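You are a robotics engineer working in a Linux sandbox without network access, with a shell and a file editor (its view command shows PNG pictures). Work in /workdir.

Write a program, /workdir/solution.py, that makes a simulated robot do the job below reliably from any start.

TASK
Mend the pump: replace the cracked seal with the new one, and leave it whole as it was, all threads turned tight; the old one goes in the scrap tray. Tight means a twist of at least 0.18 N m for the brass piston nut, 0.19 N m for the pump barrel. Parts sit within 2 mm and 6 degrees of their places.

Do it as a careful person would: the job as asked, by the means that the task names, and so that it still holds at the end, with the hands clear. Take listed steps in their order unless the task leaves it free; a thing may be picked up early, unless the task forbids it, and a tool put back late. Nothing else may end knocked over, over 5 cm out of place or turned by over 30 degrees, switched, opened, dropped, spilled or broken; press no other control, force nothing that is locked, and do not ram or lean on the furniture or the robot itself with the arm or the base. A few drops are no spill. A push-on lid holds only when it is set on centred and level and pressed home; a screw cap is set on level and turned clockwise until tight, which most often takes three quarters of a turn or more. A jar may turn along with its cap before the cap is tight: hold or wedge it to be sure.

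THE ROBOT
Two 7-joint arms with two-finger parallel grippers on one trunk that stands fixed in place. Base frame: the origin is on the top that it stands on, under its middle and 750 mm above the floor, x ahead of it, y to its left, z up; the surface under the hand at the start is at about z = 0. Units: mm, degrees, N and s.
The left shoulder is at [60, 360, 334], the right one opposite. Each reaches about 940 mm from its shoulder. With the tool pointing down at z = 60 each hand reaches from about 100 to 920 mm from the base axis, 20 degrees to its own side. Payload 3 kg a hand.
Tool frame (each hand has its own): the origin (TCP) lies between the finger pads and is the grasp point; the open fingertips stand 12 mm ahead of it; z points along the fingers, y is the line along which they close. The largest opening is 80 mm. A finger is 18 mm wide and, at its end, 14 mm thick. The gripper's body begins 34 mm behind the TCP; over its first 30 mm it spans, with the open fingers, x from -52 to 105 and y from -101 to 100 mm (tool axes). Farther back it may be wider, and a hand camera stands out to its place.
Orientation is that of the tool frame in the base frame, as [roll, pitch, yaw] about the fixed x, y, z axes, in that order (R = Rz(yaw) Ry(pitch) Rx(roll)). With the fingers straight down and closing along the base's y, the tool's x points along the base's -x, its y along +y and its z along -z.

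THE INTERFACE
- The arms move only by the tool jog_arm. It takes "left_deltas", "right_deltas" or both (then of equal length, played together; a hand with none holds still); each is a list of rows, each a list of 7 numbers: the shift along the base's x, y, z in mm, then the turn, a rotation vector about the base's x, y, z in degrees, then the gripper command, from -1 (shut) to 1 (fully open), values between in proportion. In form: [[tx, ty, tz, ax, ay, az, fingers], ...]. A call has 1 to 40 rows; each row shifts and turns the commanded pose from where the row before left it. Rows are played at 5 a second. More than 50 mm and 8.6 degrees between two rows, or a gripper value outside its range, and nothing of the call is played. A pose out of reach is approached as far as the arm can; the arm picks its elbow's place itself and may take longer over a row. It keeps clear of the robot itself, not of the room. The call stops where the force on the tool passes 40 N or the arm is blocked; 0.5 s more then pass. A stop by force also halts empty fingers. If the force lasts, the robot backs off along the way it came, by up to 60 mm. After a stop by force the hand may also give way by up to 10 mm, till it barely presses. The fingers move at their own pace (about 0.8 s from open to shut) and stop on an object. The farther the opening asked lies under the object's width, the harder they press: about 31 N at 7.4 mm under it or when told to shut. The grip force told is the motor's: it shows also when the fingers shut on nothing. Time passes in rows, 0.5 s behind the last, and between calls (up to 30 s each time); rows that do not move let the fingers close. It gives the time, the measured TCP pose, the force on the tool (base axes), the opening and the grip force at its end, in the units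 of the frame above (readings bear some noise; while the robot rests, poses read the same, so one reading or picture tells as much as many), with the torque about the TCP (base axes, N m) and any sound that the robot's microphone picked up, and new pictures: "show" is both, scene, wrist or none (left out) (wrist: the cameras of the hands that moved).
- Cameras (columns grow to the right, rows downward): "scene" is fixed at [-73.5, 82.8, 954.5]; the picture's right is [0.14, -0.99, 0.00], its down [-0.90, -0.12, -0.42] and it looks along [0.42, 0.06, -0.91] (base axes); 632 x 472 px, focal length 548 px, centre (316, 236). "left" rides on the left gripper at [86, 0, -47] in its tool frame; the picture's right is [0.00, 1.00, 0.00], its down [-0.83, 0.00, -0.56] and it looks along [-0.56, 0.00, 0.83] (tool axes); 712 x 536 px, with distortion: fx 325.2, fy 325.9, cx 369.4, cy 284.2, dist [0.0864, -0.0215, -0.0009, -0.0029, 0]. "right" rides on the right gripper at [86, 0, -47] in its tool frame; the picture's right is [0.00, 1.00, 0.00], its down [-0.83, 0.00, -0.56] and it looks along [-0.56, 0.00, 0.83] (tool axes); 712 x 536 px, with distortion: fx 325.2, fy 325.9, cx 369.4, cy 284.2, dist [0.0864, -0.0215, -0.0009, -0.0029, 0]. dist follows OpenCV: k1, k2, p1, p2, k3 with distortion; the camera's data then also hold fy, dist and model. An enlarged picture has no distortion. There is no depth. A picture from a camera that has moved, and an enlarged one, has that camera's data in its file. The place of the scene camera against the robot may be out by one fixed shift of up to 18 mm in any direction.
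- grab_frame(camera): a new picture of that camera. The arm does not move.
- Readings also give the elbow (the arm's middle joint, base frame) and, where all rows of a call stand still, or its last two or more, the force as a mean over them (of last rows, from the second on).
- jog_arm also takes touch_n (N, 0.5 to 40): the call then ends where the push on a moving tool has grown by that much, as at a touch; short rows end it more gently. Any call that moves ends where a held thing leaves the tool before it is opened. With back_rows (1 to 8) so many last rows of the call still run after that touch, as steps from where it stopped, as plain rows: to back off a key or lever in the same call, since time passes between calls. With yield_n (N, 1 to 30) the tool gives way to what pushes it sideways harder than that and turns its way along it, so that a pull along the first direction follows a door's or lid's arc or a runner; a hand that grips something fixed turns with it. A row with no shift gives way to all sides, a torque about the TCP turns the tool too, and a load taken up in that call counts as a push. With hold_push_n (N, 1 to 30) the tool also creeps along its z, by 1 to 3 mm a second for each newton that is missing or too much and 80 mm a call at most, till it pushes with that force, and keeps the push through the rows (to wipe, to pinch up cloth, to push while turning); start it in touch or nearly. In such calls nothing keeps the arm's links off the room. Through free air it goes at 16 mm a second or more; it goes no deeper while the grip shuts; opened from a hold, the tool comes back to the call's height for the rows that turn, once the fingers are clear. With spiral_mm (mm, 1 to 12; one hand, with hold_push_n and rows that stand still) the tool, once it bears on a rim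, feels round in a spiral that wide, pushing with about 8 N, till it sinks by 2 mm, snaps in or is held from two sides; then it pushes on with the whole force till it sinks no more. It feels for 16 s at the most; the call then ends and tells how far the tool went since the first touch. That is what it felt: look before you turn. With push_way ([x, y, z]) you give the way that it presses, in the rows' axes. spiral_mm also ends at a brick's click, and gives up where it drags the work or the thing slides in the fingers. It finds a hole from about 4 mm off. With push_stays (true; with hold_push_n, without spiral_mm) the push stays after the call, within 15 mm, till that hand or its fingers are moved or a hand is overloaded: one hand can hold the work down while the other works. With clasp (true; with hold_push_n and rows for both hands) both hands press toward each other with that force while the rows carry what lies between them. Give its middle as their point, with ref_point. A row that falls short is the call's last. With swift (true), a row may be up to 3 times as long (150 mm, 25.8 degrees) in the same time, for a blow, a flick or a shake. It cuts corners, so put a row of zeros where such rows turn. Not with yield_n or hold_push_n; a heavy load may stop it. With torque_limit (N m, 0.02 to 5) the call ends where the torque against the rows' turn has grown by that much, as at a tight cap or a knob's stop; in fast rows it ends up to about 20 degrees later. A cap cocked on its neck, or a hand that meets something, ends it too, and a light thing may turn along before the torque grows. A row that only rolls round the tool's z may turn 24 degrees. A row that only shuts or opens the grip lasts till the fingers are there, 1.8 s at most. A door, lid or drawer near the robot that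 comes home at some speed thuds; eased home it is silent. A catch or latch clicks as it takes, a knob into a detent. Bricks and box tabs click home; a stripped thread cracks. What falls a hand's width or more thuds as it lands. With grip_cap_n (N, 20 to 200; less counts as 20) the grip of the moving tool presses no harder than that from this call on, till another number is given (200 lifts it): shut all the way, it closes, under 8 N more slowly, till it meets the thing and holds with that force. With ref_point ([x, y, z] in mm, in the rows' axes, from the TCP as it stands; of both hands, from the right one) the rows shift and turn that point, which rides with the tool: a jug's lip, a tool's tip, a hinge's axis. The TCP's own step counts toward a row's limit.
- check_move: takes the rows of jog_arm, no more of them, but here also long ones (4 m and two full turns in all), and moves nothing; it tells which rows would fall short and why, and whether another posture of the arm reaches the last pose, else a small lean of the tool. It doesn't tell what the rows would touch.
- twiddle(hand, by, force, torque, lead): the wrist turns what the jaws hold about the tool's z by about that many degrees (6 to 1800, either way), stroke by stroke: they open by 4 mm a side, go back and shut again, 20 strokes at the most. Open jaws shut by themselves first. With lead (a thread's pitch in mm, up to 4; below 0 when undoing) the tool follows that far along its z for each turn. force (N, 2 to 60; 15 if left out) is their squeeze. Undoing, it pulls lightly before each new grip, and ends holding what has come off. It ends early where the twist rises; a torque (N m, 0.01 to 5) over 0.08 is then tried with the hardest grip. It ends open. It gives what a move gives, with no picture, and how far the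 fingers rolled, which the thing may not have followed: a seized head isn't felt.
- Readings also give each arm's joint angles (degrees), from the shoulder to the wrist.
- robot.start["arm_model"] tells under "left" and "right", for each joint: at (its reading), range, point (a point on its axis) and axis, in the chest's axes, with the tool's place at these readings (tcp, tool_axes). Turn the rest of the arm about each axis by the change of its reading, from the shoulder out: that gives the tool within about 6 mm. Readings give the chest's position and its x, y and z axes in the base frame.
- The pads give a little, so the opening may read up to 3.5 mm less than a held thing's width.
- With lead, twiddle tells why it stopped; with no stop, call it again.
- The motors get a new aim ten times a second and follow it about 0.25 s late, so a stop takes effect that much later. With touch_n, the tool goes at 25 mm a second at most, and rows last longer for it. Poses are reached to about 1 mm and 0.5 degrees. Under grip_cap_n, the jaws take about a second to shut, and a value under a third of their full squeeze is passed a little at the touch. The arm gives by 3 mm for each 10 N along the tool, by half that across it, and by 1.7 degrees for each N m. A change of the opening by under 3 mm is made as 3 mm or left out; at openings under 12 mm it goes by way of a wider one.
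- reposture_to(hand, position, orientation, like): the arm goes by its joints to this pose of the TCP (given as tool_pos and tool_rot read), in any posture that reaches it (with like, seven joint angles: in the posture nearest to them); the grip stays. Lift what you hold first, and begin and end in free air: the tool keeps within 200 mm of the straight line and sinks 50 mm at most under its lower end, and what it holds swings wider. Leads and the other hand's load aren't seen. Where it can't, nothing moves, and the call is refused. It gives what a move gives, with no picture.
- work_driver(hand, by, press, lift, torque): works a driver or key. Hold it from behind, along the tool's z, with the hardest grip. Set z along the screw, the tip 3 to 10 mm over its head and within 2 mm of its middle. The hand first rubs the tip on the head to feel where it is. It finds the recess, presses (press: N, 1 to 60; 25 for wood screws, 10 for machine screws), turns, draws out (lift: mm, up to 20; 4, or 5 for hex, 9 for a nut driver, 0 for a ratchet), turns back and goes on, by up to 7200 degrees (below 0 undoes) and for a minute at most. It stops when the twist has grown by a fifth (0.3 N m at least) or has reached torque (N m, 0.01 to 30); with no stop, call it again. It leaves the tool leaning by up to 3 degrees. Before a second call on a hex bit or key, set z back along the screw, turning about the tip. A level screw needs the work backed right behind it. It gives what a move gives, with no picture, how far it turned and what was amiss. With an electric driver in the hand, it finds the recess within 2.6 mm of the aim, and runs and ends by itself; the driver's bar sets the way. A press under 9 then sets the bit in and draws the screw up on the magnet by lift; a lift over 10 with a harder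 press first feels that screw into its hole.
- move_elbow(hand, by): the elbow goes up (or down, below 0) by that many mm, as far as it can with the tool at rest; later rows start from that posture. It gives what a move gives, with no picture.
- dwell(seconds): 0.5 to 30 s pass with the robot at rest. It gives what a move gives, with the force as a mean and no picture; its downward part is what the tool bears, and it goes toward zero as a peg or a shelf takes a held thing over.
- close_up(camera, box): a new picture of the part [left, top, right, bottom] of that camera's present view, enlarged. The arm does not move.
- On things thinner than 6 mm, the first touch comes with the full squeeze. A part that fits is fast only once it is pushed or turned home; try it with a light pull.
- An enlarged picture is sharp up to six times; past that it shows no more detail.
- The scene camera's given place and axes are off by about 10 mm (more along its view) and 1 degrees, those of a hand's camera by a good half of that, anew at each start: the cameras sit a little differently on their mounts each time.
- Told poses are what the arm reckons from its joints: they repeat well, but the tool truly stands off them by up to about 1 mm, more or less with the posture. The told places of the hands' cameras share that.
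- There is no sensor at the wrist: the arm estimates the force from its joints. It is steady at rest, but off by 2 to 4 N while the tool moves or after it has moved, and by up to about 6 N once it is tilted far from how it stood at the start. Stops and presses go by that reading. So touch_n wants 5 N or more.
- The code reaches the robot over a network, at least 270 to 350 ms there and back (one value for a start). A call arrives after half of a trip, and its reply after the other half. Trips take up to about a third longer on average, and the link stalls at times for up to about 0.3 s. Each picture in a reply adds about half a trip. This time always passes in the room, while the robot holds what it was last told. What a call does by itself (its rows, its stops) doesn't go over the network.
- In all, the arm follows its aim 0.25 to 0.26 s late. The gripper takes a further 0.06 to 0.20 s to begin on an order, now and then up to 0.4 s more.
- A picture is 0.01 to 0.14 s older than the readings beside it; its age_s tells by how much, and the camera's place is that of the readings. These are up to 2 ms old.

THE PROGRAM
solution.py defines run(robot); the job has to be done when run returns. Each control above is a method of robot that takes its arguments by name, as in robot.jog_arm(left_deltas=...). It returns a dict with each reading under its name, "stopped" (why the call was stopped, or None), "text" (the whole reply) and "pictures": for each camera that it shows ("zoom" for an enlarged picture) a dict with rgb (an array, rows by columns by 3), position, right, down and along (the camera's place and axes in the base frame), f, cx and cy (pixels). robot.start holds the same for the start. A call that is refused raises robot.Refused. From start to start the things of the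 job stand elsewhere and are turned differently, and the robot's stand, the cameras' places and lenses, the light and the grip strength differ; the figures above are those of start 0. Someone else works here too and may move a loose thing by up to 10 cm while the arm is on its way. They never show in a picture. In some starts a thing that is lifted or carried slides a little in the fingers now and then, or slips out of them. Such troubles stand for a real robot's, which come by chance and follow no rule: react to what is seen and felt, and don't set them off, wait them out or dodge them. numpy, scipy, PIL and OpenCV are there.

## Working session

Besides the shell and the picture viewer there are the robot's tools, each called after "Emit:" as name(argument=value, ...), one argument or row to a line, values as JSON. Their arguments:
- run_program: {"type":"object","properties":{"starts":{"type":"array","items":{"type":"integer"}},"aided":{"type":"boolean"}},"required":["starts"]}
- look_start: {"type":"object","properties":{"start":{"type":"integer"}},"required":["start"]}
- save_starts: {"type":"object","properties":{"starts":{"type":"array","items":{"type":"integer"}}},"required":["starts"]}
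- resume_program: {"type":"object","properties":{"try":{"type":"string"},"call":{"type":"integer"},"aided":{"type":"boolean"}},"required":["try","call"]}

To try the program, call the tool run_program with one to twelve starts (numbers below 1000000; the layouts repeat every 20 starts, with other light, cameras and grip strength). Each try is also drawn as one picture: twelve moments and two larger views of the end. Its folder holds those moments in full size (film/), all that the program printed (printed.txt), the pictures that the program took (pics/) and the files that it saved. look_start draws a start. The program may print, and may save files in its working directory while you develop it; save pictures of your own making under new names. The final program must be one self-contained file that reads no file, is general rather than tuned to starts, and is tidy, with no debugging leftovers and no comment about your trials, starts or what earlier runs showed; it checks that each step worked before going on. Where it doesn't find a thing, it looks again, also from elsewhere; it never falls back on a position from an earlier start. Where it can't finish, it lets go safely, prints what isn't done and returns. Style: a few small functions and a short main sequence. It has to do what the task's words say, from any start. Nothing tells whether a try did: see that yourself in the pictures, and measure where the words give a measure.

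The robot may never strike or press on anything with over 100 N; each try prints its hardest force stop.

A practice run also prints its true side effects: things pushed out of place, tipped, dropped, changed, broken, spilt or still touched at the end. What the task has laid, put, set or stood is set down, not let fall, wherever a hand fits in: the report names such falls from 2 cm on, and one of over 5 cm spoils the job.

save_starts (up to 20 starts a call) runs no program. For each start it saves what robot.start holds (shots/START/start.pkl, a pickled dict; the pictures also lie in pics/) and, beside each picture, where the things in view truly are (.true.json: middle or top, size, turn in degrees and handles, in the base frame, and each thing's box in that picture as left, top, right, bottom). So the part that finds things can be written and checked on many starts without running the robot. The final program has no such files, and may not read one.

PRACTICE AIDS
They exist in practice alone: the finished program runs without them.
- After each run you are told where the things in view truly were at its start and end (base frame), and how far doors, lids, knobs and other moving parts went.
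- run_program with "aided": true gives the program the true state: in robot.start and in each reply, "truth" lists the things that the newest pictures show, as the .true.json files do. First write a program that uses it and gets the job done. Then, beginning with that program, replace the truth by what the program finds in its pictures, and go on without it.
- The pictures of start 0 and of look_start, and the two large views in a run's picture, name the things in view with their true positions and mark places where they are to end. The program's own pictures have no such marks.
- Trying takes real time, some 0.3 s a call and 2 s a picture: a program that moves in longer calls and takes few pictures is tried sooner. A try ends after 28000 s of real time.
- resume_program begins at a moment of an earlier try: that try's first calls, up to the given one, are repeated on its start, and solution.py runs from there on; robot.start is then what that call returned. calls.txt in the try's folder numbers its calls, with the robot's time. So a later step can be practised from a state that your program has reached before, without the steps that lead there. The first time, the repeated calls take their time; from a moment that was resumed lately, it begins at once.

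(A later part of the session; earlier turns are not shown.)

Emit:
run_program(
  starts=[21,22,23,34],
  aided=true,
)

```text
start 21: the program ran to its end; ended at 714 s after 352 calls; force stops 0; side effects: none; picture: runs/015_start21/film.png
truly, at the start (base frame, mm): new seal middle [257.0, 28.0, 7.0], turned -112.0 degrees; pump barrel middle [355.0, 110.0, 84.0], turned -90.0 degrees; scrap tray top [380.0, -99.0, 4.0], turned -96.0 degrees; pump leaflet middle [563.0, 35.0, 133.0], turned -90.0 degrees; scrap tray middle [380.0, -99.0, 13.0], turned -96.0 degrees
truly, at the end (base frame, mm): new seal middle [355.0, 111.0, 94.0], turned -117.0 degrees; pump barrel middle [355.0, 110.0, 84.0], turned 147.0 degrees; cracked seal middle [378.0, -102.0, 11.0], turned -94.0 degrees; scrap tray top [380.0, -99.0, 4.0], turned -96.0 degrees; red thumb lever middle [340.0, -422.0, 8.0], turned -76.0 degrees; cream gear wheel middle [425.0, -485.0, 5.0], turned -90.0 degrees; bell leaflet middle [639.0, -620.0, 133.0], turned -90.0 degrees
Once more: stopped in row 8 (right hand): the held thing left the tool; the commanded pose is now the measured one
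Once more: stopped in row 11 (right hand): the held thing left the tool; the commanded pose is now the measured one
clock 714, calls 352, checks 57, step 7

start 22: the program ran to its end; ended at 387 s after 229 calls; force stops 0; side effects: none; picture: runs/015_start22/film.png
truly, at the start (base frame, mm): new seal middle [175.0, 97.0, 7.0], turned -91.0 degrees; pump barrel middle [105.0, 10.0, 84.0], turned -90.0 degrees; scrap tray top [65.0, -180.0, 4.0], turned -149.0 degrees; pump leaflet middle [367.0, 96.0, 133.0], turned -87.0 degrees
truly, at the end (base frame, mm): new seal middle [175.0, 97.0, 7.0], turned -91.0 degrees; brass piston nut middle [105.0, 10.0, 103.0], turned -90.0 degrees; pump barrel middle [397.0, -228.0, 54.0], turned -73.0 degrees; cracked seal middle [105.0, 10.0, 94.0], turned -90.0 degrees; scrap tray top [65.0, -180.0, 4.0], turned -149.0 degrees; bell leaflet middle [389.0, -720.0, 133.0], turned -90.0 degrees; cream gear wheel middle [175.0, -585.0, 5.0], turned -90.0 degrees
Once more: there is no room to turn the hand
Once more: there is no room to turn the hand
Once more: there is no room to turn the hand
Once more: there is no room to turn the hand
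Once more: there is no room to turn the hand
Once more: there is no room to turn the hand
Gave up: it failed time and again. Not done: take off the nut; lay the cracked seal in the tray; put on the new seal; screw on the nut; screw on the barrel
clock 387, calls 229, checks 36, step 3

start 23: the program ran to its end; ended at 683 s after 312 calls; force stops 0; side effects: none; picture: runs/015_start23/film.png
truly, at the start (base frame, mm): new seal middle [374.0, -23.0, 7.0], turned -109.0 degrees; pump barrel middle [355.0, 110.0, 84.0], turned -90.0 degrees; scrap tray top [246.0, -42.0, 4.0], turned -109.0 degrees; pump leaflet middle [571.0, 182.0, 133.0], turned -88.0 degrees
truly, at the end (base frame, mm): new seal middle [355.0, 110.0, 94.0], turned -111.0 degrees; pump barrel middle [355.0, 110.0, 84.0], turned 143.0 degrees; cracked seal middle [242.0, -44.0, 11.0], turned -176.0 degrees; scrap tray top [246.0, -42.0, 4.0], turned -109.0 degrees; red thumb lever middle [340.0, -422.0, 8.0], turned -76.0 degrees; cream gear wheel middle [425.0, -485.0, 5.0], turned -90.0 degrees; bell leaflet middle [639.0, -620.0, 133.0], turned -90.0 degrees
clock 683, calls 312, checks 49, step 7

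start 34: the program ran to its end; ended at 435 s after 352 calls; force stops 0; side effects: none; picture: runs/015_start34/film.png
truly, at the start (base frame, mm): new seal middle [21.0, -213.0, 7.0], turned 24.0 degrees; pump barrel middle [155.0, -40.0, 84.0], turned -90.0 degrees; scrap tray top [225.0, -224.0, 4.0], turned -62.0 degrees; pump leaflet middle [425.0, -76.0, 133.0], turned -86.0 degrees; bell leaflet middle [439.0, -770.0, 133.0], turned -90.0 degrees
truly, at the end (base frame, mm): new seal middle [21.0, -213.0, 7.0], turned 24.0 degrees; brass piston nut middle [261.0, -96.0, 13.0], turned 72.0 degrees; pump barrel middle [261.0, 60.0, 54.0], turned 126.0 degrees; cracked seal middle [229.0, -227.0, 11.0], turned -100.0 degrees; scrap tray top [225.0, -224.0, 4.0], turned -62.0 degrees; bell leaflet middle [439.0, -770.0, 133.0], turned -90.0 degrees; cream gear wheel middle [225.0, -635.0, 5.0], turned -90.0 degrees; red thumb lever middle [140.0, -572.0, 8.0], turned -76.0 degrees
Gave up: neither arm reaches the new seal. Not done: put on the new seal; screw on the nut; screw on the barrel
clock 435, calls 352, checks 201, step 5
```

```bash
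cd /workdir; cat > dev/lg.sh <<'EOF'
#!/bin/bash
# lg.sh run from to : condensed log
sed -n "${2:-1},${3:-9999}p" runs/$1/log.txt | sed -E 's/ +/ /g; s/ axis \[-?0\.0, -?0\.0, 1\.0\]//; s/Pose//g; s/ -> None//' | cut -c1-${W:-200}
EOF
chmod +x dev/lg.sh; dev/lg.sh 015_start21 | grep -v "way_to\|fit barrel guess .* 30. \]" | head -170
```

```text
 0.0 #0 ==== STEP 0 survey ()
 0.0 #0 calibrate (left)
 31.8 #14 calibrate (right)
 58.3 #28 look_for_tray () -> True | at ([ 289.9 -200.2 399.3] 90 0) w 80.0 0.1 q [ 65 -57 -22 152 -18 84 -36] F [ 1.7 1.1 -0.6]
 58.3 #30 fit new seal guess [354.2 91.6 2. ] Seen([342.2 82.7 2. ] q0.25) err [85.2 54.7 2. ] tilt 0 yaw -112.0
 58.3 #31 fit new seal guess [256.7 27.5 2. ] Seen([255.9 27.7 2. ] q0.97) err [-1.1 -0.3 2. ] tilt 0 yaw -112.0
 58.3 #31 feel_axis ()
 58.3 #31 take_stand (barrel)
 70.2 #38 take_stand -> (-17.07 242.93) | at ([354.7 110.6 117.9] 87 0) w 65.0 0.0 q [ 80 22 -22 126 14 34 -39] F [1.6 0. 0.3]
 74.5 #39 stroke (barrel -17.07 -17.07) | at ([354.3 110.3 117.8] -17 -0) w 50.8 24.1 q [ 99 27 -40 125 29 37 56] F [0.3 0. 0.9]
 77.9 #40 stroke (barrel 69.59 69.59) | at ([355.2 110.5 117.6] 70 0) w 51.0 23.5 q [ 84 23 -25 126 16 34 -23] F [ 3.9 1.4 -0.2]
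 81.3 #41 stroke (barrel 156.26 156.26) | at ([354.6 109.8 117.6] 157 0) w 51.0 24.1 q [ 68 21 -10 126 6 33 -103] F [ 2.4 -0.3 0.1]
 84.8 #42 stroke (barrel 242.93 242.93) | at ([355.1 109.9 117.5] 243 0) w 50.8 24.5 q [ 52 21 5 126 -3 33 -183] F [ 4. 1.8 -1.9]
 89.4 #44 fix [(array([ 0.4, 4.6, -9.4, 0.2, -0.2, -0.2]), array([354.5, 110. , 30. ])), (array([-0.7, -1.4, -9.6, -0.1, -0.2, -0.1]), array([355. , 109.9, 30. ]))] main right
 89.4 #44 PRINT Done: find the pump, the tray and the new seal
 89.4 #44 ==== STEP 1 take_off (barrel)
 89.4 #44 locate (barrel)
 91.2 #47 unscrew (barrel)
 91.2 #47 take_stand (barrel)
 99.1 #54 take_stand -> (-17.11 242.89) | at ([355.3 109.8 117.3] 243 -0) w 64.8 0.1 q [ 53 21 4 126 -3 33 -183] F [ 1.3 0.3 -0.1]
 107.0 #55 stroke (barrel -17.11 242.89) | at ([355. 109.9 117.9] 243 -0) w 50.8 23.9 q [ 53 20 5 126 -3 33 -183] F [ 1.4 -1.5 2.8]
 116.6 #58 stroke (barrel -17.11 242.89) | at ([355.1 110.1 117.7] 243 0) w 50.5 24.2 q [ 52 21 6 126 -4 33 -182] F [ 1.4 -1.6 1. ]
 126.0 #61 stroke (barrel -17.11 242.89) | at ([355.2 110.2 117.8] 243 0) w 51.0 24.2 q [ 53 21 5 126 -4 33 -183] F [ 1.7 -0.9 3.1]
 135.5 #64 stroke (barrel -17.11 242.89) | at ([355.2 110.3 118.1] 243 0) w 50.0 24.3 q [ 53 21 5 126 -3 33 -183] F [ 6.7 -0.8 0.9]
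 145.3 #67 stroke (barrel -17.11 242.89) | at ([354.8 110.2 116.9] 243 -0) w 51.0 24.1 q [ 51 21 7 126 -5 33 -181] F [ 2.8 0.5 -0.6]
 146.5 #68 lift (Hold(barrel [ 0. 0. 81.4] 0.0))
 149.9 #70 >> stopped in row 8 (right hand): the held thing left the tool; the commanded pose is now the measured one
 149.9 #70 PRINT Once more: stopped in row 8 (right hand): the held thing left the tool; the commanded pose is now the measured one
 149.9 #70 recover ()
 154.1 #73 locate (barrel)
 155.9 #76 fit barrel guess [354.7 110.1 35.5] Seen([354.9 110. 34.6] q1.00) err [-0.1 0. -0.4] tilt 0 yaw 131.0
 155.9 #76 unscrew (barrel)
 155.9 #76 take_stand (barrel)
 163.8 #83 take_stand -> (-17.11 242.89) | at ([355.1 110. 117.4] 243 0) w 64.5 0.1 q [ 49 21 8 126 -5 33 -182] F [ 1.2 -0.3 0.5]
 171.7 #84 stroke (barrel -17.11 242.89) | at ([355.4 110.2 117.6] 242 0) w 51.0 24.0 q [ 49 21 8 126 -6 33 -180] F [ 0.2 -1.4 2.1]
 172.9 #85 lift (Hold(barrel [ 0. 0. 82.1] 0.0))
 176.9 #87 >> stopped in row 11 (right hand): the held thing left the tool; the commanded pose is now the measured one
 176.9 #87 PRINT Once more: stopped in row 11 (right hand): the held thing left the tool; the commanded pose is now the measured one
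 176.9 #87 recover ()
 181.1 #90 locate (barrel)
 182.9 #93 fit barrel guess [354.7 110.1 35.5] Seen([355. 110.1 34.5] q1.00) err [ 0. 0.1 -0.5] tilt 0 yaw 135.0
 182.9 #93 unscrew (barrel)
 182.9 #93 take_stand (barrel)
 190.8 #100 take_stand -> (-17.11 242.89) | at ([355.1 109.5 117.6] 243 -0) w 64.8 0.2 q [ 48 21 10 126 -6 34 -181] F [1. 0.4 0.7]
 198.7 #101 stroke (barrel -17.11 242.89) | at ([354.9 109.3 118.1] 241 0) w 50.8 23.5 q [ 49 20 9 127 -6 33 -180] F [-1.4 -1.5 2.3]
 199.9 #102 lift (Hold(barrel [ 0. 0. 82.6] 0.0))
 207.0 #104 free_spot (Hold(barrel [ 0. 0. 82.6] 0.0) (right))
 207.0 #105 free_spot -> [246. 207. 0.] | at ([354.6 109.1 211.1] 243 0) w 50.8 23.3 q [ 46 10 12 125 -3 45 -183] F [ 1.4 0.4 -1. ]
 207.0 #105 set_down ([246. 207. 0.])
 209.8 #108 fit barrel guess [245.9 207.6 127.2] Seen([246.4 207.8 126.1] axis [-0.0, 0.01, 1.0] q0.94) err [0.2 0.2 0.1] tilt 0 yaw 151.0
 209.8 #108 check_hold () | at ([245.5 207.8 209.8] 257 -0) w 50.8 23.4 q [ 54 18 19 115 -8 48 -180] F [ 1.1 1.2 -0.2]
 209.8 #108 lower ([246. 207. 0.] 6.00)
 215.7 #111 lower -> -0.29 | at ([246.6 206.7 83.4] 257 0) w 50.8 23.8 q [ 57 31 14 117 -12 34 -177] F [ 1.2 -0.7 0.9]
 215.7 #111 let_go ([246. 207. 0.])
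 219.6 #113 PRINT Done: take off the barrel
 219.6 #113 ==== STEP 2 take_off (nut)
 219.6 #113 locate (nut)
 222.1 #116 fit nut guess [354.7 110.1 90. ] Seen([355.3 110.8 90.4] q0.72) err [0.3 0.8 0.4] tilt 0 yaw -90.0
 222.1 #116 unscrew (nut)
 222.1 #116 take_stand (nut)
 230.2 #123 take_stand -> (-17.11 242.89) | at ([355.3 109.4 114.5] 243 -0) w 37.8 0.1 q [ 47 21 11 126 -8 33 -180] F [ 1.3 -0.2 1.7]
 238.1 #124 stroke (nut -17.11 242.89) | at ([355.2 109.6 114.4] 243 0) w 24.2 24.0 q [ 46 21 12 126 -8 33 -179] F [ 0. -0.9 0.8]
 247.8 #127 stroke (nut -17.11 242.89) | at ([355.1 109.4 114.7] 243 -0) w 23.5 24.0 q [ 47 21 11 126 -7 33 -180] F [ 1. -0.1 -0.3]
 257.2 #130 stroke (nut -17.11 242.89) | at ([355. 109.3 114.9] 243 -0) w 23.5 24.2 q [ 47 21 11 126 -7 33 -180] F [2.6 0.6 0.1]
 266.6 #133 stroke (nut -17.11 242.89) | at ([355. 109.7 115.7] 243 -0) w 24.2 24.0 q [ 46 21 12 126 -8 33 -180] F [ 1.5 -0.8 2.3]
 276.1 #136 stroke (nut -17.11 242.89) | at ([354.9 109.6 115.4] 243 -0) w 24.5 24.3 q [ 45 21 13 126 -9 34 -179] F [ 0. -1.3 3.1]
 285.5 #139 stroke (nut -17.11 242.89) | at ([355.1 110. 115.2] 243 -0) w 24.5 24.0 q [ 47 21 11 126 -8 34 -180] F [ 2.5 -2.1 1.8]
 294.9 #142 stroke (nut -17.11 242.89) | at ([354.9 109.7 115. ] 243 -0) w 23.5 23.4 q [ 46 21 12 126 -8 34 -179] F [ 1.3 -0.2 -1. ]
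 304.4 #145 stroke (nut -17.11 242.89) | at ([355. 109.7 114.9] 243 -0) w 24.5 23.3 q [ 45 21 12 126 -9 34 -179] F [ 2.2 -0.2 0.1]
 313.8 #148 stroke (nut -17.11 242.89) | at ([355.2 110.2 115. ] 243 -0) w 25.0 23.8 q [ 46 21 12 126 -8 33 -180] F [ 1.7 -0.6 1.1]
 323.1 #151 stroke (nut -17.11 242.89) | at ([355.5 109.7 115. ] 243 -0) w 25.0 23.8 q [ 46 21 12 126 -7 33 -180] F [0.3 0.4 2.6]
 324.3 #152 lift (Hold(nut [ 0. 0. 19.] 0.0))
 327.5 #154 free_spot (Hold(nut [ 0. 0. 19.] 0.0) (right))
 327.5 #155 free_spot -> [192. 84. 0.] | at ([354.7 110. 137.7] 243 -0) w 25.0 24.3 q [ 45 18 12 126 -6 36 -180] F [ 1.2 -0.6 -1.2]
 327.5 #155 set_down ([192. 84. 0.])
 330.5 #158 fit nut guess [192.1 83.7 132. ] Seen([192.7 83.8 131.4] axis [-0.0, 0.01, 1.0] q0.73) err [ 0.7 -0. -0.6] tilt 0 yaw -23.0
 330.5 #158 check_hold () | at ([192. 83.8 151. ] 207 0) w 25.0 23.6 q [ 56 4 17 144 -3 31 -131] F [1.5 0.8 1.7]
 330.5 #158 lower ([192. 84. 0.] 6.00)
 336.0 #161 lower -> -0.61 | at ([192.5 84.1 19. ] 206 -0) w 25.0 24.2 q [ 63 26 8 141 -15 14 -122] F [ 1.8 -0.1 0.2]
 336.0 #161 let_go ([192. 84. 0.])
 340.2 #163 PRINT Done: take off the nut
 340.2 #163 ==== STEP 3 scrap (cracked seal)
 340.2 #163 take (cracked seal [381.9 -96.9 4. ])
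 340.2 #163 locate (cracked seal)
 343.1 #166 fit cracked seal guess [354.7 110.1 87. ] Seen([355.3 110.3 87.4] q0.78) err [0.3 0.3 0.4] tilt 0 yaw -90.0
 343.1 #168 pick (Hold(cracked seal [ 0. 0. 14.5] 0.0))
 348.1 #172 fit cracked seal guess [355.3 110.3 87.4] Seen([355.3 110.3 87.1] q0.81) err [0.3 0.3 0.1] tilt 0 yaw -90.0
 353.1 #174 lift (Hold(cracked seal [ 0. 0. 14.5] 0.0))
 359.3 #179 fit cracked seal guess [382.3 -96.9 135.5] Seen([383.2 -96.6 135.8] axis [-0.04, -0.01, 1.0] q0.66) err [0.9 0.3 0.8] tilt 1 yaw -94.0
 359.3 #179 fit cracked seal guess [384.9 -95.4 135.8] Seen([378.2 -99. 125.8] axis [-0.18, -0.14, 0.97] q0.40) err [-5.1 -3. -9.4] tilt 1 yaw -94.0
 359.3 #179 fit cracked seal guess [379.7 -98.5 135.8] Seen([386.4 -94.8 136. ] axis [0.16, 0.08, 0.98] q0.43) err [5.5 2.8 0.9] tilt 1 yaw -94.0
 359.3 #179 fit cracked seal guess [387.3 -93.9 136.8] Seen([378.6 -96.4 145.5] axis [-0.37, -0.21, 0.9] q0.53) err [-6. -0.9 9.8] tilt 1 yaw -94.0
 359.3 #179 fit cracked seal guess [ 377.2 -100. 136.7] Seen([385.7 -94.8 135.3] axis [0.3, 0.15, 0.94] q0.39) err [ 5.8 3.3 -0.1] tilt 1 yaw -94.0
 359.3 #179 check_hold () | at ([382.2 -97. 150. ] 211 0) w 43.8 24.2 q [ 33 -2 6 154 0 28 -172] F [2.3 1.2 1. ]
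 359.3 #180 look_for_tray () -> True | at ([382.2 -97. 150. ] 211 0) w 43.8 24.2 q [ 33 -2 6 154 0 28 -172] F [2.3 1.2 1. ]
 359.3 #180 set_down ([ 378.2 -102.7 4. ])
 363.6 #183 fit cracked seal guess [ 378.6 -102.8 135.5] Seen([ 377.8 -103. 134.7] axis [-0.0, -0.01, 1.0] q0.80) err [-0.2 -0.1 -0.3] tilt 0 yaw -94.0
 363.6 #183 check_hold () | at ([ 377.8 -103.3 149.7] 211 -0) w 43.8 24.0 q [ 33 -3 6 155 1 29 -173] F [ 0.8 -1. 0.7]
 363.6 #183 lower ([ 378.2 -102.7 4. ] 10.00)
 369.4 #186 lower -> -0.17 | at ([ 378.3 -102.3 18.8] 211 -0) w 43.8 23.9 q [ 36 22 2 151 -4 7 -169] F [0.7 0.8 0.4]
 369.4 #186 let_go ([ 378.2 -102.7 4. ])
 373.4 #188 locate (cracked seal)
 375.8 #191 fit cracked seal guess [ 378.2 -102.7 4. ] Seen([ 378.5 -101.8 5.8] q0.89) err [0.5 0.2 1.8] tilt 0 yaw -94.0
 375.8 #192 look_for_tray () -> True | at ([ 378.1 -102.4 170.5] 224 0) w 57.8 0.0 q [ 33 -7 6 154 1 32 -186] F [ 1. -0.9 -0.8]
 375.8 #192 PRINT Done: lay the cracked seal in the tray
 375.8 #192 ==== STEP 4 put_on (new seal)
 375.8 #192 locate (new seal)
 379.5 #195 fit new seal guess [255.9 27.7 2. ] Seen([257.6 28. 1.4] q0.98) err [0.6 0. 1.4] tilt 0 yaw -112.0
 379.5 #195 take (new seal [354.7 110.1 87. ])
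 379.5 #195 locate (new seal)
 382.1 #198 fit new seal guess [257.6 28. 1.4] Seen([257.6 28. 1.1] q0.97) err [ 0.6 -0. 1.1] tilt 0 yaw -112.0
 382.1 #200 pick (Hold(new seal [ 0. 0. 14.5] 0.0))
 388.3 #204 fit new seal guess [257.6 28. 1.1] Seen([257.7 27.6 0.2] q0.96) err [ 0.7 -0.4 0.2] tilt 0 yaw -112.0
 393.1 #206 lift (Hold(new seal [ 0. 0. 14.5] 0.0))
 399.2 #211 fit new seal guess [355.1 109.9 135. ] Seen([353.8 109.8 133.4] q0.80) err [-0.2 -0.2 -0.6] tilt 0 yaw -117.0
 399.2 #211 check_hold () | at ([355.1 109.9 149.5] 178 0) w 44.2 24.2 q [ 42 17 15 126 -8 37 -115] F [-0.2 -0.1 1.3]
 399.2 #211 lower ([355. 109.9 87. ] 103)
 405.0 #214 lower -> -0.45 | at ([356.1 110.4 102.6] 178 -0) w 44.2 23.4 q [ 43 23 14 126 -10 32 -113] F [1.6 0.8 2.5]
 405.0 #214 let_go ([355. 109.9 87. ])
 409.0 #216 locate (new seal)
 411.0 #219 fit new seal guess [355. 109.9 87. ] Seen([355.4 110.7 87.7] q0.86) err [ 0.4 -0.3 0.7] tilt 0 yaw -117.0
 411.0 #219 PRINT Done: put on the new seal
 411.0 #219 ==== STEP 5 put_on (nut)
 411.0 #219 locate (nut)
 414.2 #222 fit nut guess [192. 84. 0.] Seen([193.3 84.3 2.4] q0.92) err [1.3 0.3 2.4] tilt 0 yaw -23.0
 414.2 #222 take (nut [354.7 110.1 90. ])
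 414.2 #222 locate (nut)
 416.7 #225 fit nut guess [193.3 84.3 2.4] Seen([193.4 84. 2.9] q0.88) err [ 1.4 -0. 2.9] tilt 0 yaw -23.0
 416.7 #227 pick (Hold(nut [ 0. 0. 25.] 0.0))
 422.6 #231 fit nut guess [193.4 84. 2.9] Seen([192.8 84.9 0.5] q0.87) err [0.8 0.9 0.5] tilt 0 yaw -23.0
 427.4 #233 lift (Hold(nut [ 0. 0. 25.] 0.0))
 433.2 #238 fit nut guess [355.3 110.6 124.8] Seen([354.4 110.1 123.6] axis [-0.01, -0.01, 1.0] q0.75) err [-0.8 -0.1 -1.4] tilt 0 yaw -25.0
 433.2 #238 check_hold () | at ([355.5 110.5 149.8] 204 -0) w 24.5 23.7 q [ 38 18 20 126 -9 38 -140] F [ 0. 0.5 -0.7]
 433.2 #238 lower ([355. 109.9 96. ] 103)
 438.6 #241 lower -> -0.78 | at ([356.1 110.5 121.4] 204 0) w 24.5 23.9 q [ 39 21 18 126 -12 34 -138] F [1. 0.6 1.7]
 438.6 #241 let_go ([355. 109.9 96. ])
 442.6 #243 locate (nut)
 444.6 #246 fit nut guess [355. 109.9 96. ] Seen([355.7 110.8 96.6] q0.87) err [0.7 0.8 0.6] tilt 0 yaw -25.0
 444.6 #246 screw_on (nut)
 444.6 #246 take_stand (nut)
 452.4 #253 take_stand -> (-17.11 242.89) | at ([354.7 110.3 114.8] 217 0) w 37.5 0.0 q [ 36 22 21 126 -14 34 -149] F [1.5 0.3 0.4]
 459.3 #254 stroke (nut 242.89 -17.11 1.50 33) | at ([355.3 109.6 114.1] -17 0) w 25.0 24.1 q [ 79 22 -20 126 14 34 65] F [2.2 1. 0.9]
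 461.6 #256 fit nut guess [355. 109.9 93. ] Seen([355. 109.9 94.9] q0.67) err [ 0. -0.1 -0.1] tilt 0 yaw 74.0
 461.6 #256 gap (nut) -> 4.91 | at ([354.8 110. 114.7] -17 0) w 33.0 0.1 q [ 79 22 -20 126 14 34 65] F [ 0.2 -0.8 1.2]
 470.1 #257 stroke (nut 242.89 -17.11 1.50 33) | at ([355.1 110. 114.1] -17 -0) w 24.8 24.1 q [ 78 22 -20 126 13 33 66] F [ 2.6 1.4 -0.1]
 472.4 #259 fit nut guess [355. 109.9 93. ] Seen([355. 109.9 94.1] q0.71) err [ 0. -0.1 -0.9] tilt 0 yaw 174.0
 472.4 #259 gap (nut) -> 4.10 | at ([355. 110. 115.1] -17 -0) w 32.8 0.0 q [ 78 22 -20 126 13 34 66] F [ 3.5 -0.7 0.2]
 480.9 #260 stroke (nut 242.89 -17.11 1.50 33) | at ([354.5 110. 114.2] -17 -0) w 23.8 23.9 q [ 78 22 -20 126 13 34 66] F [ 1.8 1. -1. ]
 483.2 #262 fit nut guess [355. 109.9 93. ] Seen([355. 109.9 93.3] q0.63) err [ 0. -0.1 -0.7] tilt 0 yaw -87.0
 483.2 #262 gap (nut) -> 3.27 | at ([354.8 109.8 115.2] -17 -0) w 33.8 0.1 q [ 78 22 -20 126 13 34 66] F [ 0.6 -0.2 -1.2]
 491.6 #263 stroke (nut 242.89 -17.11 1.50 33) | at ([355.1 110. 113.9] -17 -0) w 23.5 23.8 q [ 80 23 -22 126 15 34 65] F [ 2.6 1.4 -1.1]
 494.0 #265 fit nut guess [355. 109.9 93. ] Seen([355. 109.9 92.5] q0.64) err [ 0. -0.1 -0.5] tilt 0 yaw 19.0
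 494.0 #265 gap (nut) -> 2.48 | at ([355.4 110. 114.8] -17 -0) w 33.5 0.0 q [ 80 22 -22 126 15 34 65] F [ 2.4 0.5 -0.9]
 502.4 #266 stroke (nut 242.89 -17.11 1.50 33) | at ([355.2 109.9 114.2] -17 -0) w 24.2 23.8 q [ 80 23 -22 126 15 34 65] F [ 2.4 0.4 -0.7]
 505.0 #268 fit nut guess [355. 109.9 93. ] Seen([355. 109.9 91.8] q0.58) err [ 0. -0.1 -0.2] tilt 0 yaw 120.0
 505.0 #268 gap (nut) -> 1.79 | at ([355. 110. 115.1] -17 -0) w 33.2 0.2 q [ 80 22 -22 126 14 34 65] F [ 0. -0.7 0.4]
 512.9 #269 stroke (nut 242.89 -17.11 1.50 33) | at ([354.9 110. 114.7] -17 0) w 24.5 24.1 q [ 81 23 -22 126 15 34 64] F [ 2.4 0.5 -1. ]
 514.5 #271 fit nut guess [355. 109.9 93. ] Seen([355. 109.9 91. ] q0.57) err [ 0. -0.1 -1. ] tilt 0 yaw -140.0
 514.5 #271 gap (nut) -> 0.97 | at ([354.9 110.1 114.7] -17 0) w 32.5 0.0 q [ 81 23 -22 126 15 34 64] F [ 1.8 0.3 -1. ]
 522.4 #272 stroke (nut 242.89 -17.11 0 33) | at ([355.1 110. 114.6] -18 -0) w 24.5 23.8 q [ 81 23 -22 126 15 34 65] F [0.4 0.3 1.3]
 529.7 #273 stroke (nut 242.89 -17.11 0 33) | at ([354.9 110. 114.8] -17 -0) w 24.0 24.0 q [ 79 22 -21 126 14 34 65] F [1.4 0.3 1. ]
 536.9 #274 stroke (nut 242.89 -17.11 0 33) | at ([354.8 110.1 115. ] -17 -0) w 24.0 23.9 q [ 81 23 -22 126 15 34 65] F [ 0.4 1.9 -2. ]
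 544.3 #275 stroke (nut 242.89 -17.11 0 33) | at ([355.2 110. 115.1] -17 -0) w 24.0 24.2 q [ 81 23 -23 126 15 34 65] F [ 1. -0.2 -0.3]
 549.3 #276 stroke (nut 242.89 232.89 0 33) | at ([355. 110. 115.3] 233 -0) w 23.8 24.1 q [ 36 22 21 126 -14 34 -165] F [ 3. 1. -3.4]
 556.9 #280 twist (nut 242.89) -> 0.08 | at ([355.2 110.1 115.1] 215 -0) w 32.5 0.1 q [ 39 22 18 126 -12 34 -148] F [0.6 1.1 0.1]
 561.9 #281 stroke (nut 242.89 -17.11 0 33) | at ([355.3 109.9 115. ] -17 -0) w 24.0 24.3 q [ 80 22 -22 126 14 34 66] F [5.1 2.9 0.1]
 567.0 #282 stroke (nut 242.89 232.89 0 33) | at ([355. 110. 114.9] 233 -0) w 24.0 23.6 q [ 36 23 22 126 -15 34 -165] F [-0.2 -0.5 1.5]
 574.6 #286 twist (nut 242.89) -> 0.23 | at ([355.3 110.2 114.8] 215 -0) w 32.5 0.1 q [ 38 22 19 126 -13 34 -148] F [ 0.9 -1.3 -0.9]
 576.0 #288 fit nut guess [355. 109.9 93. ] Seen([355. 109.9 89.5] q0.56) err [ 0. -0.1 -0.5] tilt 0 yaw -22.0
 576.0 #288 gap (nut) -> -0.47 | at ([355.3 110.2 114.8] 215 -0) w 32.5 0.1 q [ 38 22 19 126 -13 34 -148] F [ 0.9 -1.3 -0.9]
```

```bash
cd /workdir && dev/lg.sh 015_start21 | tail -32 | grep -v fit | cut -c1-110; echo ======; W=170 dev/lg.sh 015_start22 | grep -v " fit \|stroke" | head -56
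```

```text
 601.5 #309 check_hold () | at ([354.5 109.7 215.8] 204 -0) w 50.5 24.2 q [ 38 10 20 124 -5 47 -143] F [-0.1 -
 601.5 #309 lower ([355. 109.9 35.5] 116.00)
 611.2 #312 lower -> -1.41 | at ([356. 110.3 121.5] 204 0) w 50.2 23.4 q [ 42 21 16 126 -10 34 -139] F [ 0.1 -
 611.2 #312 let_go ([355. 109.9 35.5])
 615.2 #314 locate (barrel)
 617.1 #317 screw_on (barrel)
 617.1 #317 take_stand (barrel)
 617.1 #318 way_to (Hold(barrel [ 0. 0. 87.] 0.0) [355. 109.9 30. ]) -> way3 to ([355. 109.9 117. ] 217 0) | a
 625.1 #324 take_stand -> (-17.11 242.89) | at ([354.4 110. 116.4] 217 0) w 65.2 0.1 q [ 40 22 18 126 -12 34 -
 631.1 #325 stroke (barrel 242.89 -17.11 1.50 20) | at ([354.3 110.2 115.9] -17 0) w 51.0 19.1 q [ 81 22 -22 1
 632.7 #327 gap (barrel) -> 3.34 | at ([354.4 110.1 116.6] -17 0) w 60.0 0.1 q [ 81 22 -22 126 15 34 65] F [ 1
 640.6 #328 stroke (barrel 242.89 -17.11 1.50 20) | at ([355. 109.9 115.8] -17 -0) w 50.2 18.3 q [ 82 23 -24 1
 642.2 #330 gap (barrel) -> 2.28 | at ([354.9 109.8 116.9] -17 -0) w 60.2 0.1 q [ 82 23 -24 126 16 34 64] F [1
 650.0 #331 stroke (barrel 242.89 -17.11 1.50 20) | at ([355.5 109.9 115.6] -17 -0) w 51.0 19.4 q [ 81 22 -23 
 652.2 #333 gap (barrel) -> 1.24 | at ([355.5 110. 115.6] -18 -0) w 60.0 0.1 q [ 81 22 -23 126 15 34 65] F [1.
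 660.0 #334 stroke (barrel 242.89 -17.11 1.50 20) | at ([355.5 109.9 115.6] -17 -0) w 50.8 19.2 q [ 82 23 -23 
 662.0 #336 gap (barrel) -> 0.04 | at ([355.5 109.9 115.6] -17 -0) w 59.8 0.1 q [ 82 23 -23 126 15 34 64] F [0
 669.9 #337 stroke (barrel 242.89 -17.11 0 20) | at ([355.3 109.7 117.4] -16 0) w 50.8 19.7 q [ 81 22 -22 126 
 677.3 #338 stroke (barrel 242.89 -17.11 0 20) | at ([354.2 110.1 117.2] -17 -0) w 50.5 18.8 q [ 80 22 -22 126
 684.9 #339 stroke (barrel 242.89 -17.11 0 20) | at ([353.8 110.2 117.2] -17 0) w 50.5 19.4 q [ 81 22 -23 126 
 690.0 #340 stroke (barrel 242.89 232.89 0 20) | at ([354.8 109.4 117.1] 233 0) w 51.0 19.0 q [ 38 22 20 126 -
 697.6 #344 twist (barrel 242.89) -> 0.66 | at ([354.2 109.8 116.4] 215 0) w 60.0 0.1 q [ 41 22 17 126 -11 33 
 699.0 #346 gap (barrel) -> -0.21 | at ([354.2 109.8 116.4] 215 0) w 60.0 0.1 q [ 41 22 17 126 -11 33 -149] F 
 704.2 #348 PRINT Done: screw on the barrel
 704.2 #348 ==== STEP 7 stand_back ()
 704.2 #348 recover ()
======
 0.0 #0 ==== STEP 0 survey ()
 0.0 #0 calibrate (left)
 32.0 #14 calibrate (right)
 59.5 #28 look_for_tray () -> True | at ([ 289.8 -200. 401.3] 90 0) w 79.9 0.1 q [ 53 -54 -13 152 -11 82 -44] F [ 0.4 2.6 -2.3]
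 59.5 #30 feel_axis ()
 59.5 #30 take_stand (barrel)
 59.5 #33 checks failed: {"the arm would meet the robot's body": 2}
 59.5 #33 way_to (Hold(barrel [ 0. 0. 87.] 0.0) [105.3 9.9 30. ]) -> way3 to ([105.3 9.9 117. ] 73 0) | at ([ 289.8 -200. 401.3] 90 0) w 79.9 0.1 q [ 53 -54 -13 152 -11 8
 71.5 #39 checks failed: {"the arm would meet the robot's body": 2}
 71.5 #39 take_stand -> (34.01 73.01) | at ([105.5 10. 116.8] 73 0) w 65.0 0.0 q [ 62 -2 21 161 2 21 9] F [ 1.6 -0.3 -2.2]
 88.8 #45 fix [(array([ 4.2, 6.3, 1.3, 0.1, -0.2, -0.1]), array([105.6, 10.1, 30. ])), (array([ 3.7, 6.4, -7.9, 0.3, -0.2, -0.1]), array([104.9, 9.8, 30. ]))] main right
 88.8 #45 PRINT Done: find the pump, the tray and the new seal
 88.8 #45 ==== STEP 1 take_off (barrel)
 88.8 #45 locate (barrel)
 90.9 #48 unscrew (barrel)
 90.9 #48 take_stand (barrel)
 90.9 #50 checks failed: {"the arm would meet the robot's body": 1}
 90.9 #50 way_to (Hold(barrel [ 0. 0. 87.] 0.0) [104.9 9.8 30. ]) -> way3 to ([104.9 9.8 117. ] 73 0) | at ([105.2 9.8 169.6] 86 -0) w 64.7 0.0 q [ 68 -13 17 161 7 32 -8]
 99.5 #56 checks failed: {"the arm would meet the robot's body": 2}
 99.5 #56 take_stand -> (34.06 73.06) | at ([105.3 9.3 116.9] 73 -0) w 64.7 0.1 q [ 63 -2 20 162 3 20 8] F [ 0.9 1.4 -2.4]
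 255.9 #139 lift (Hold(barrel [ 0. 0. 81.7] 0.0))
 263.3 #141 free_spot (Hold(barrel [ 0. 0. 81.7] 0.0) (right))
 263.3 #142 way_to (Hold(barrel [ 0. 0. 81.7] 0.0) [ 396. -228. 0.]) -> way3 to ([ 396. -228. 81.7] 76 0) | at ([105.4 9.4 214.3] 73 -0) w 50.5 36.4 q [ 53 -23 32 159 18 
 263.3 #142 free_spot -> [ 396. -228. 0.] | at ([105.4 9.4 214.3] 73 -0) w 50.5 36.4 q [ 53 -23 32 159 18 42 -3] F [ 1.4 2.6 -2. ]
 263.3 #142 set_down ([ 396. -228. 0.])
 263.3 #143 way_to (Hold(barrel [ 0. 0. 81.7] 0.0) [ 396. -228. 0.]) -> way3 to ([ 396. -228. 81.7] 76 0) | at ([105.4 9.4 214.3] 73 -0) w 50.5 36.4 q [ 53 -23 32 159 18 
 267.2 #145 check_hold () | at ([ 395.3 -228.6 208.8] 76 0) w 50.5 37.6 q [ 25 -21 -4 161 -2 40 -53] F [ 0.5 1.4 -2.4]
 267.2 #145 lower ([ 396. -228. 0.] 6.00)
 273.0 #148 lower -> -0.58 | at ([ 396.6 -227.7 82.5] 76 -0) w 50.5 36.7 q [ 26 4 -4 163 1 13 -55] F [ 1.1 1.5 -1. ]
 273.0 #148 let_go ([ 396. -228. 0.])
 277.2 #150 PRINT Done: take off the barrel
 277.2 #150 ==== STEP 2 take_off (nut)
 277.2 #150 locate (nut)
 280.7 #153 unscrew (nut)
 280.7 #153 take_stand (nut)
 280.7 #154 way_to (Hold(nut [ 0. 0. 25.] 0.0) [104.9 9.8 90. ]) -> way3 to ([104.9 9.8 115. ] 60 0) | at ([105.7 9.5 170.8] 60 -0) w 64.5 0.0 q [ 51 -15 35 160 16 33 12]
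 289.2 #160 checks failed: {"the arm would meet the robot's body": 2}
 289.2 #160 PRINT Once more: there is no room to turn the hand
 289.2 #160 recover ()
 295.9 #163 locate (nut)
 297.8 #166 unscrew (nut)
 297.8 #166 take_stand (nut)
 297.8 #167 way_to (Hold(nut [ 0. 0. 25.] 0.0) [104.9 9.8 90. ]) -> way3 to ([104.9 9.8 115. ] 60 0) | at ([103.9 10.1 170.2] 60 0) w 62.4 0.1 q [ 51 -15 36 160 16 33 12]
 306.1 #173 checks failed: {"the arm would meet the robot's body": 2}
 306.1 #173 PRINT Once more: there is no room to turn the hand
 306.1 #173 recover ()
 312.9 #176 locate (nut)
 314.7 #179 unscrew (nut)
 314.7 #179 take_stand (nut)
 314.7 #180 way_to (Hold(nut [ 0. 0. 25.] 0.0) [104.9 9.8 90. ]) -> way3 to ([104.9 9.8 115. ] 60 0) | at ([104.2 9.6 170. ] 60 0) w 62.4 0.0 q [ 50 -15 36 160 16 33 12] 
 323.5 #186 checks failed: {"the arm would meet the robot's body": 2}
 323.5 #186 PRINT Once more: there is no room to turn the hand
 323.5 #186 recover ()
 330.1 #189 locate (nut)
 332.0 #192 unscrew (nut)
 332.0 #192 take_stand (nut)
```

```bash
cd /workdir && W=170 dev/lg.sh 015_start34 | grep -v " fit \|stroke" | tail -62
```

```text
 171.8 #76 check_hold () | at ([260.5 58.7 207.7] -7 -0) w 51.0 38.2 q [ 48 -21 10 161 5 39 46] F [-0.6 0.8 -0.8]
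 171.8 #76 lower ([261. 60. 0.] 6.00)
 177.6 #79 lower -> -1.09 | at ([259.7 59.9 81.5] -7 -0) w 51.0 38.4 q [ 45 4 11 163 -4 13 52] F [-1.2 1.5 -1.1]
 177.6 #79 let_go ([261. 60. 0.])
 181.7 #81 PRINT Done: take off the barrel
 181.7 #81 ==== STEP 2 take_off (nut)
 181.7 #81 locate (nut)
 184.4 #84 unscrew (nut)
 184.4 #84 take_stand (nut)
 184.4 #85 way_to (Hold(nut [ 0. 0. 25.] 0.0) [154.3 -40. 90. ]) -> way3 to ([154.3 -40. 115. ] -2 0) | at ([154.9 -40. 170.5] -2 0) w 64.8 0.0 q [ 52 -7 25 154 6 33 71] 
 193.1 #91 take_stand -> (-261.74 -1.74) | at ([154. -40. 114.7] -2 0) w 37.8 0.0 q [ 51 4 25 154 -3 23 77] F [0.1 0.7 1. ]
 279.2 #117 lift (Hold(nut [ 0. 0. 19.] 0.0))
 282.5 #119 free_spot (Hold(nut [ 0. 0. 19.] 0.0) (left))
 282.5 #120 way_to (Hold(nut [ 0. 0. 19.] 0.0) [261. -96. 0.]) -> way3 to ([261. -96. 19.] 9 0) | at ([154. -40.1 139.9] -2 -0) w 24.6 38.4 q [ 48 -1 29 154 1 27 74] F [-
 282.5 #120 free_spot -> [261. -96. 0.] | at ([154. -40.1 139.9] -2 -0) w 24.6 38.4 q [ 48 -1 29 154 1 27 74] F [-0.3 1.7 -0.3]
 282.5 #120 set_down ([261. -96. 0.])
 282.5 #121 way_to (Hold(nut [ 0. 0. 19.] 0.0) [261. -96. 0.]) -> way3 to ([261. -96. 19.] 9 0) | at ([154. -40.1 139.9] -2 -0) w 24.6 38.4 q [ 48 -1 29 154 1 27 74] F [-
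 286.1 #123 check_hold () | at ([261.2 -95.6 150. ] 9 -0) w 24.6 38.0 q [ 43 10 22 138 -7 34 80] F [-0.8 1.2 -0.8]
 286.1 #123 lower ([261. -96. 0.] 6.00)
 292.1 #126 lower -> -1.25 | at ([260. -96. 18.9] 9 0) w 24.6 37.8 q [ 52 29 11 135 -18 17 88] F [-0.4 0.1 1.4]
 292.1 #126 let_go ([261. -96. 0.])
 296.2 #128 PRINT Done: take off the nut
 296.2 #128 ==== STEP 3 scrap (cracked seal)
 296.2 #128 take (cracked seal [ 227.8 -224.4 4. ])
 296.2 #128 locate (cracked seal)
 299.7 #132 way_to (Hold(cracked seal [ 0. 0. 14.5] 0.0) [154.3 -40. 86.4]) -> way3 to ([154.3 -40. 100.9] -2 0) | at ([155.4 -39.9 170.4] -1 0) w 37.8 0.2 q [ 51 -7 27 1
 299.7 #133 way_to (Hold(cracked seal [ 0. 0. 14.5] 0.0) [ 227.8 -224.4 4. ]) -> way3 to ([ 227.8 -224.4 18.5] 1 0) | at ([155.4 -39.9 170.4] -1 0) w 37.8 0.2 q [ 51 -7 2
 299.7 #133 pick (Hold(cracked seal [ 0. 0. 14.5] 0.0))
 299.7 #134 way_to (Hold(cracked seal [ 0. 0. 14.5] 0.0) [154.3 -40. 86.4]) -> way3 to ([154.3 -40. 100.9] -2 0) | at ([155.4 -39.9 170.4] -1 0) w 37.8 0.2 q [ 51 -7 27 1
 310.0 #139 lift (Hold(cracked seal [ 0. 0. 14.5] 0.0))
 314.0 #142 way_to (Hold(cracked seal [ 0. 0. 14.5] 0.0) [ 227.8 -224.4 4. ]) -> way3 to ([ 227.8 -224.4 18.5] 1 0) | at ([154.4 -40. 123.6] -2 -0) w 44.0 37.9 q [ 49 2 2
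 317.4 #144 check_hold () | at ([ 227.3 -223.2 149.4] 1 0) w 44.0 37.8 q [ 52 26 23 114 -14 43 84] F [0.5 1.3 0.8]
 317.4 #145 look_for_tray () -> True | at ([ 227.3 -223.2 149.4] 1 0) w 44.0 37.8 q [ 52 26 23 114 -14 43 84] F [0.5 1.3 0.8]
 317.4 #145 set_down ([ 229.9 -227.2 4. ])
 317.4 #146 way_to (Hold(cracked seal [-0.7 -0. 14.3] 0.0) [ 229.9 -227.2 4. ]) -> way3 to ([ 229.2 -227.1 18.3] -12 0) | at ([ 227.3 -223.2 149.4] 1 0) w 44.0 37.8 q [ 5
 320.7 #148 check_hold () | at ([ 229.1 -227.2 149.5] -12 0) w 44.0 37.8 q [ 50 27 25 113 -16 44 73] F [-0.5 1.1 -0.3]
 320.7 #148 lower ([ 229.9 -227.2 4. ] 10.00)
 327.0 #151 lower -> -1.16 | at ([ 229.2 -228.3 17.4] -12 -0) w 44.0 37.4 q [ 56 42 17 110 -23 31 78] F [0.2 0. 1.4]
 327.0 #151 let_go ([ 229.9 -227.2 4. ])
 332.0 #153 locate (cracked seal)
 334.6 #157 look_for_tray () -> True | at ([ 229.7 -227.5 170. ] 1 -0) w 58.1 0.1 q [ 53 24 22 113 -13 45 83] F [-0.8 0.1 -0.3]
 334.6 #157 PRINT Done: lay the cracked seal in the tray
 334.6 #157 ==== STEP 4 put_on (new seal)
 334.6 #157 locate (new seal)
 376.1 #251 checks failed: {'the arm would meet the other arm': 88}
 376.1 #251 take (new seal [154.6 -39.4 87. ])
 376.1 #251 locate (new seal)
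 409.2 #342 checks failed: {"the arm would meet the robot's body": 2, 'the arm would meet the other arm': 86}
 409.2 #342 way_to (Hold(new seal [ 0. 0. 14.5] 0.0) [ 18.8 -212.5 -7.5]) | at ([338.8 165.8 400.4] -142 0) w 58.1 0.0 q [ 65 -44 -24 145 -17 77 -90] F [-0.1 2. -0.3]
 416.1 #344 way_to (Hold(new seal [ 0. 0. 14.5] 0.0) [ 18.8 -212.5 -7.5]) | at ([ 289.5 -200.1 399.6] 90 0) w 79.9 0.1 q [ 31 -53 3 152 2 80 -57] F [-0.8 -0.9 -1.1]
 416.1 #344 bring_nearer (new seal)
 416.1 #344 way_to (Hold(new seal [ 0. 0. 14.5] 0.0) [ 18.8 -212.5 -7.5]) | at ([ 289.5 -200.1 399.6] 90 0) w 79.9 0.1 q [ 31 -53 3 152 2 80 -57] F [-0.8 -0.9 -1.1]
 421.7 #346 way_to (Hold(new seal [ 0. 0. 14.5] 0.0) [ 18.8 -212.5 -7.5]) | at ([289.1 200. 400.3] -90 0) w 58.1 0.1 q [ 45 -53 -7 152 -6 81 -49] F [-0.7 2.9 0.5]
 421.7 #346 way_to (Hold(new seal [-5.6 0. 15.5] 20.0) [ 18.8 -212.5 -7.5]) | at ([289.1 200. 400.3] -90 0) w 58.1 0.1 q [ 45 -53 -7 152 -6 81 -49] F [-0.7 2.9 0.5]
 421.7 #346 way_to (Hold(new seal [-10.3 0. 14.7] 35.0) [ 18.8 -212.5 -7.5]) | at ([289.1 200. 400.3] -90 0) w 58.1 0.1 q [ 45 -53 -7 152 -6 81 -49] F [-0.7 2.9 0.5]
 421.7 #346 way_to (Hold(new seal [-13.4 0. 13.4] 45.0) [ 18.8 -212.5 -7.5]) | at ([289.1 200. 400.3] -90 0) w 58.1 0.1 q [ 45 -53 -7 152 -6 81 -49] F [-0.7 2.9 0.5]
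 428.0 #348 way_to (Hold(new seal [-5.6 0. 15.5] 20.0) [ 18.8 -212.5 -7.5]) | at ([ 290. -199.6 400.4] 89 1) w 79.9 0.1 q [ 30 -52 4 152 2 80 -57] F [ 0.1 -1.1 -0.1]
 428.0 #348 way_to (Hold(new seal [-10.3 0. 14.7] 35.0) [ 18.8 -212.5 -7.5]) | at ([ 290. -199.6 400.4] 89 1) w 79.9 0.1 q [ 30 -52 4 152 2 80 -57] F [ 0.1 -1.1 -0.1]
 428.0 #348 way_to (Hold(new seal [-13.4 0. 13.4] 45.0) [ 18.8 -212.5 -7.5]) | at ([ 290. -199.6 400.4] 89 1) w 79.9 0.1 q [ 30 -52 4 152 2 80 -57] F [ 0.1 -1.1 -0.1]
 428.0 #348 PRINT Gave up: neither arm reaches the new seal. Not done: put on the new seal; screw on the nut; screw on the barrel
 428.0 #348 ==== STEP 5 stand_back ()
 428.0 #348 recover ()
```

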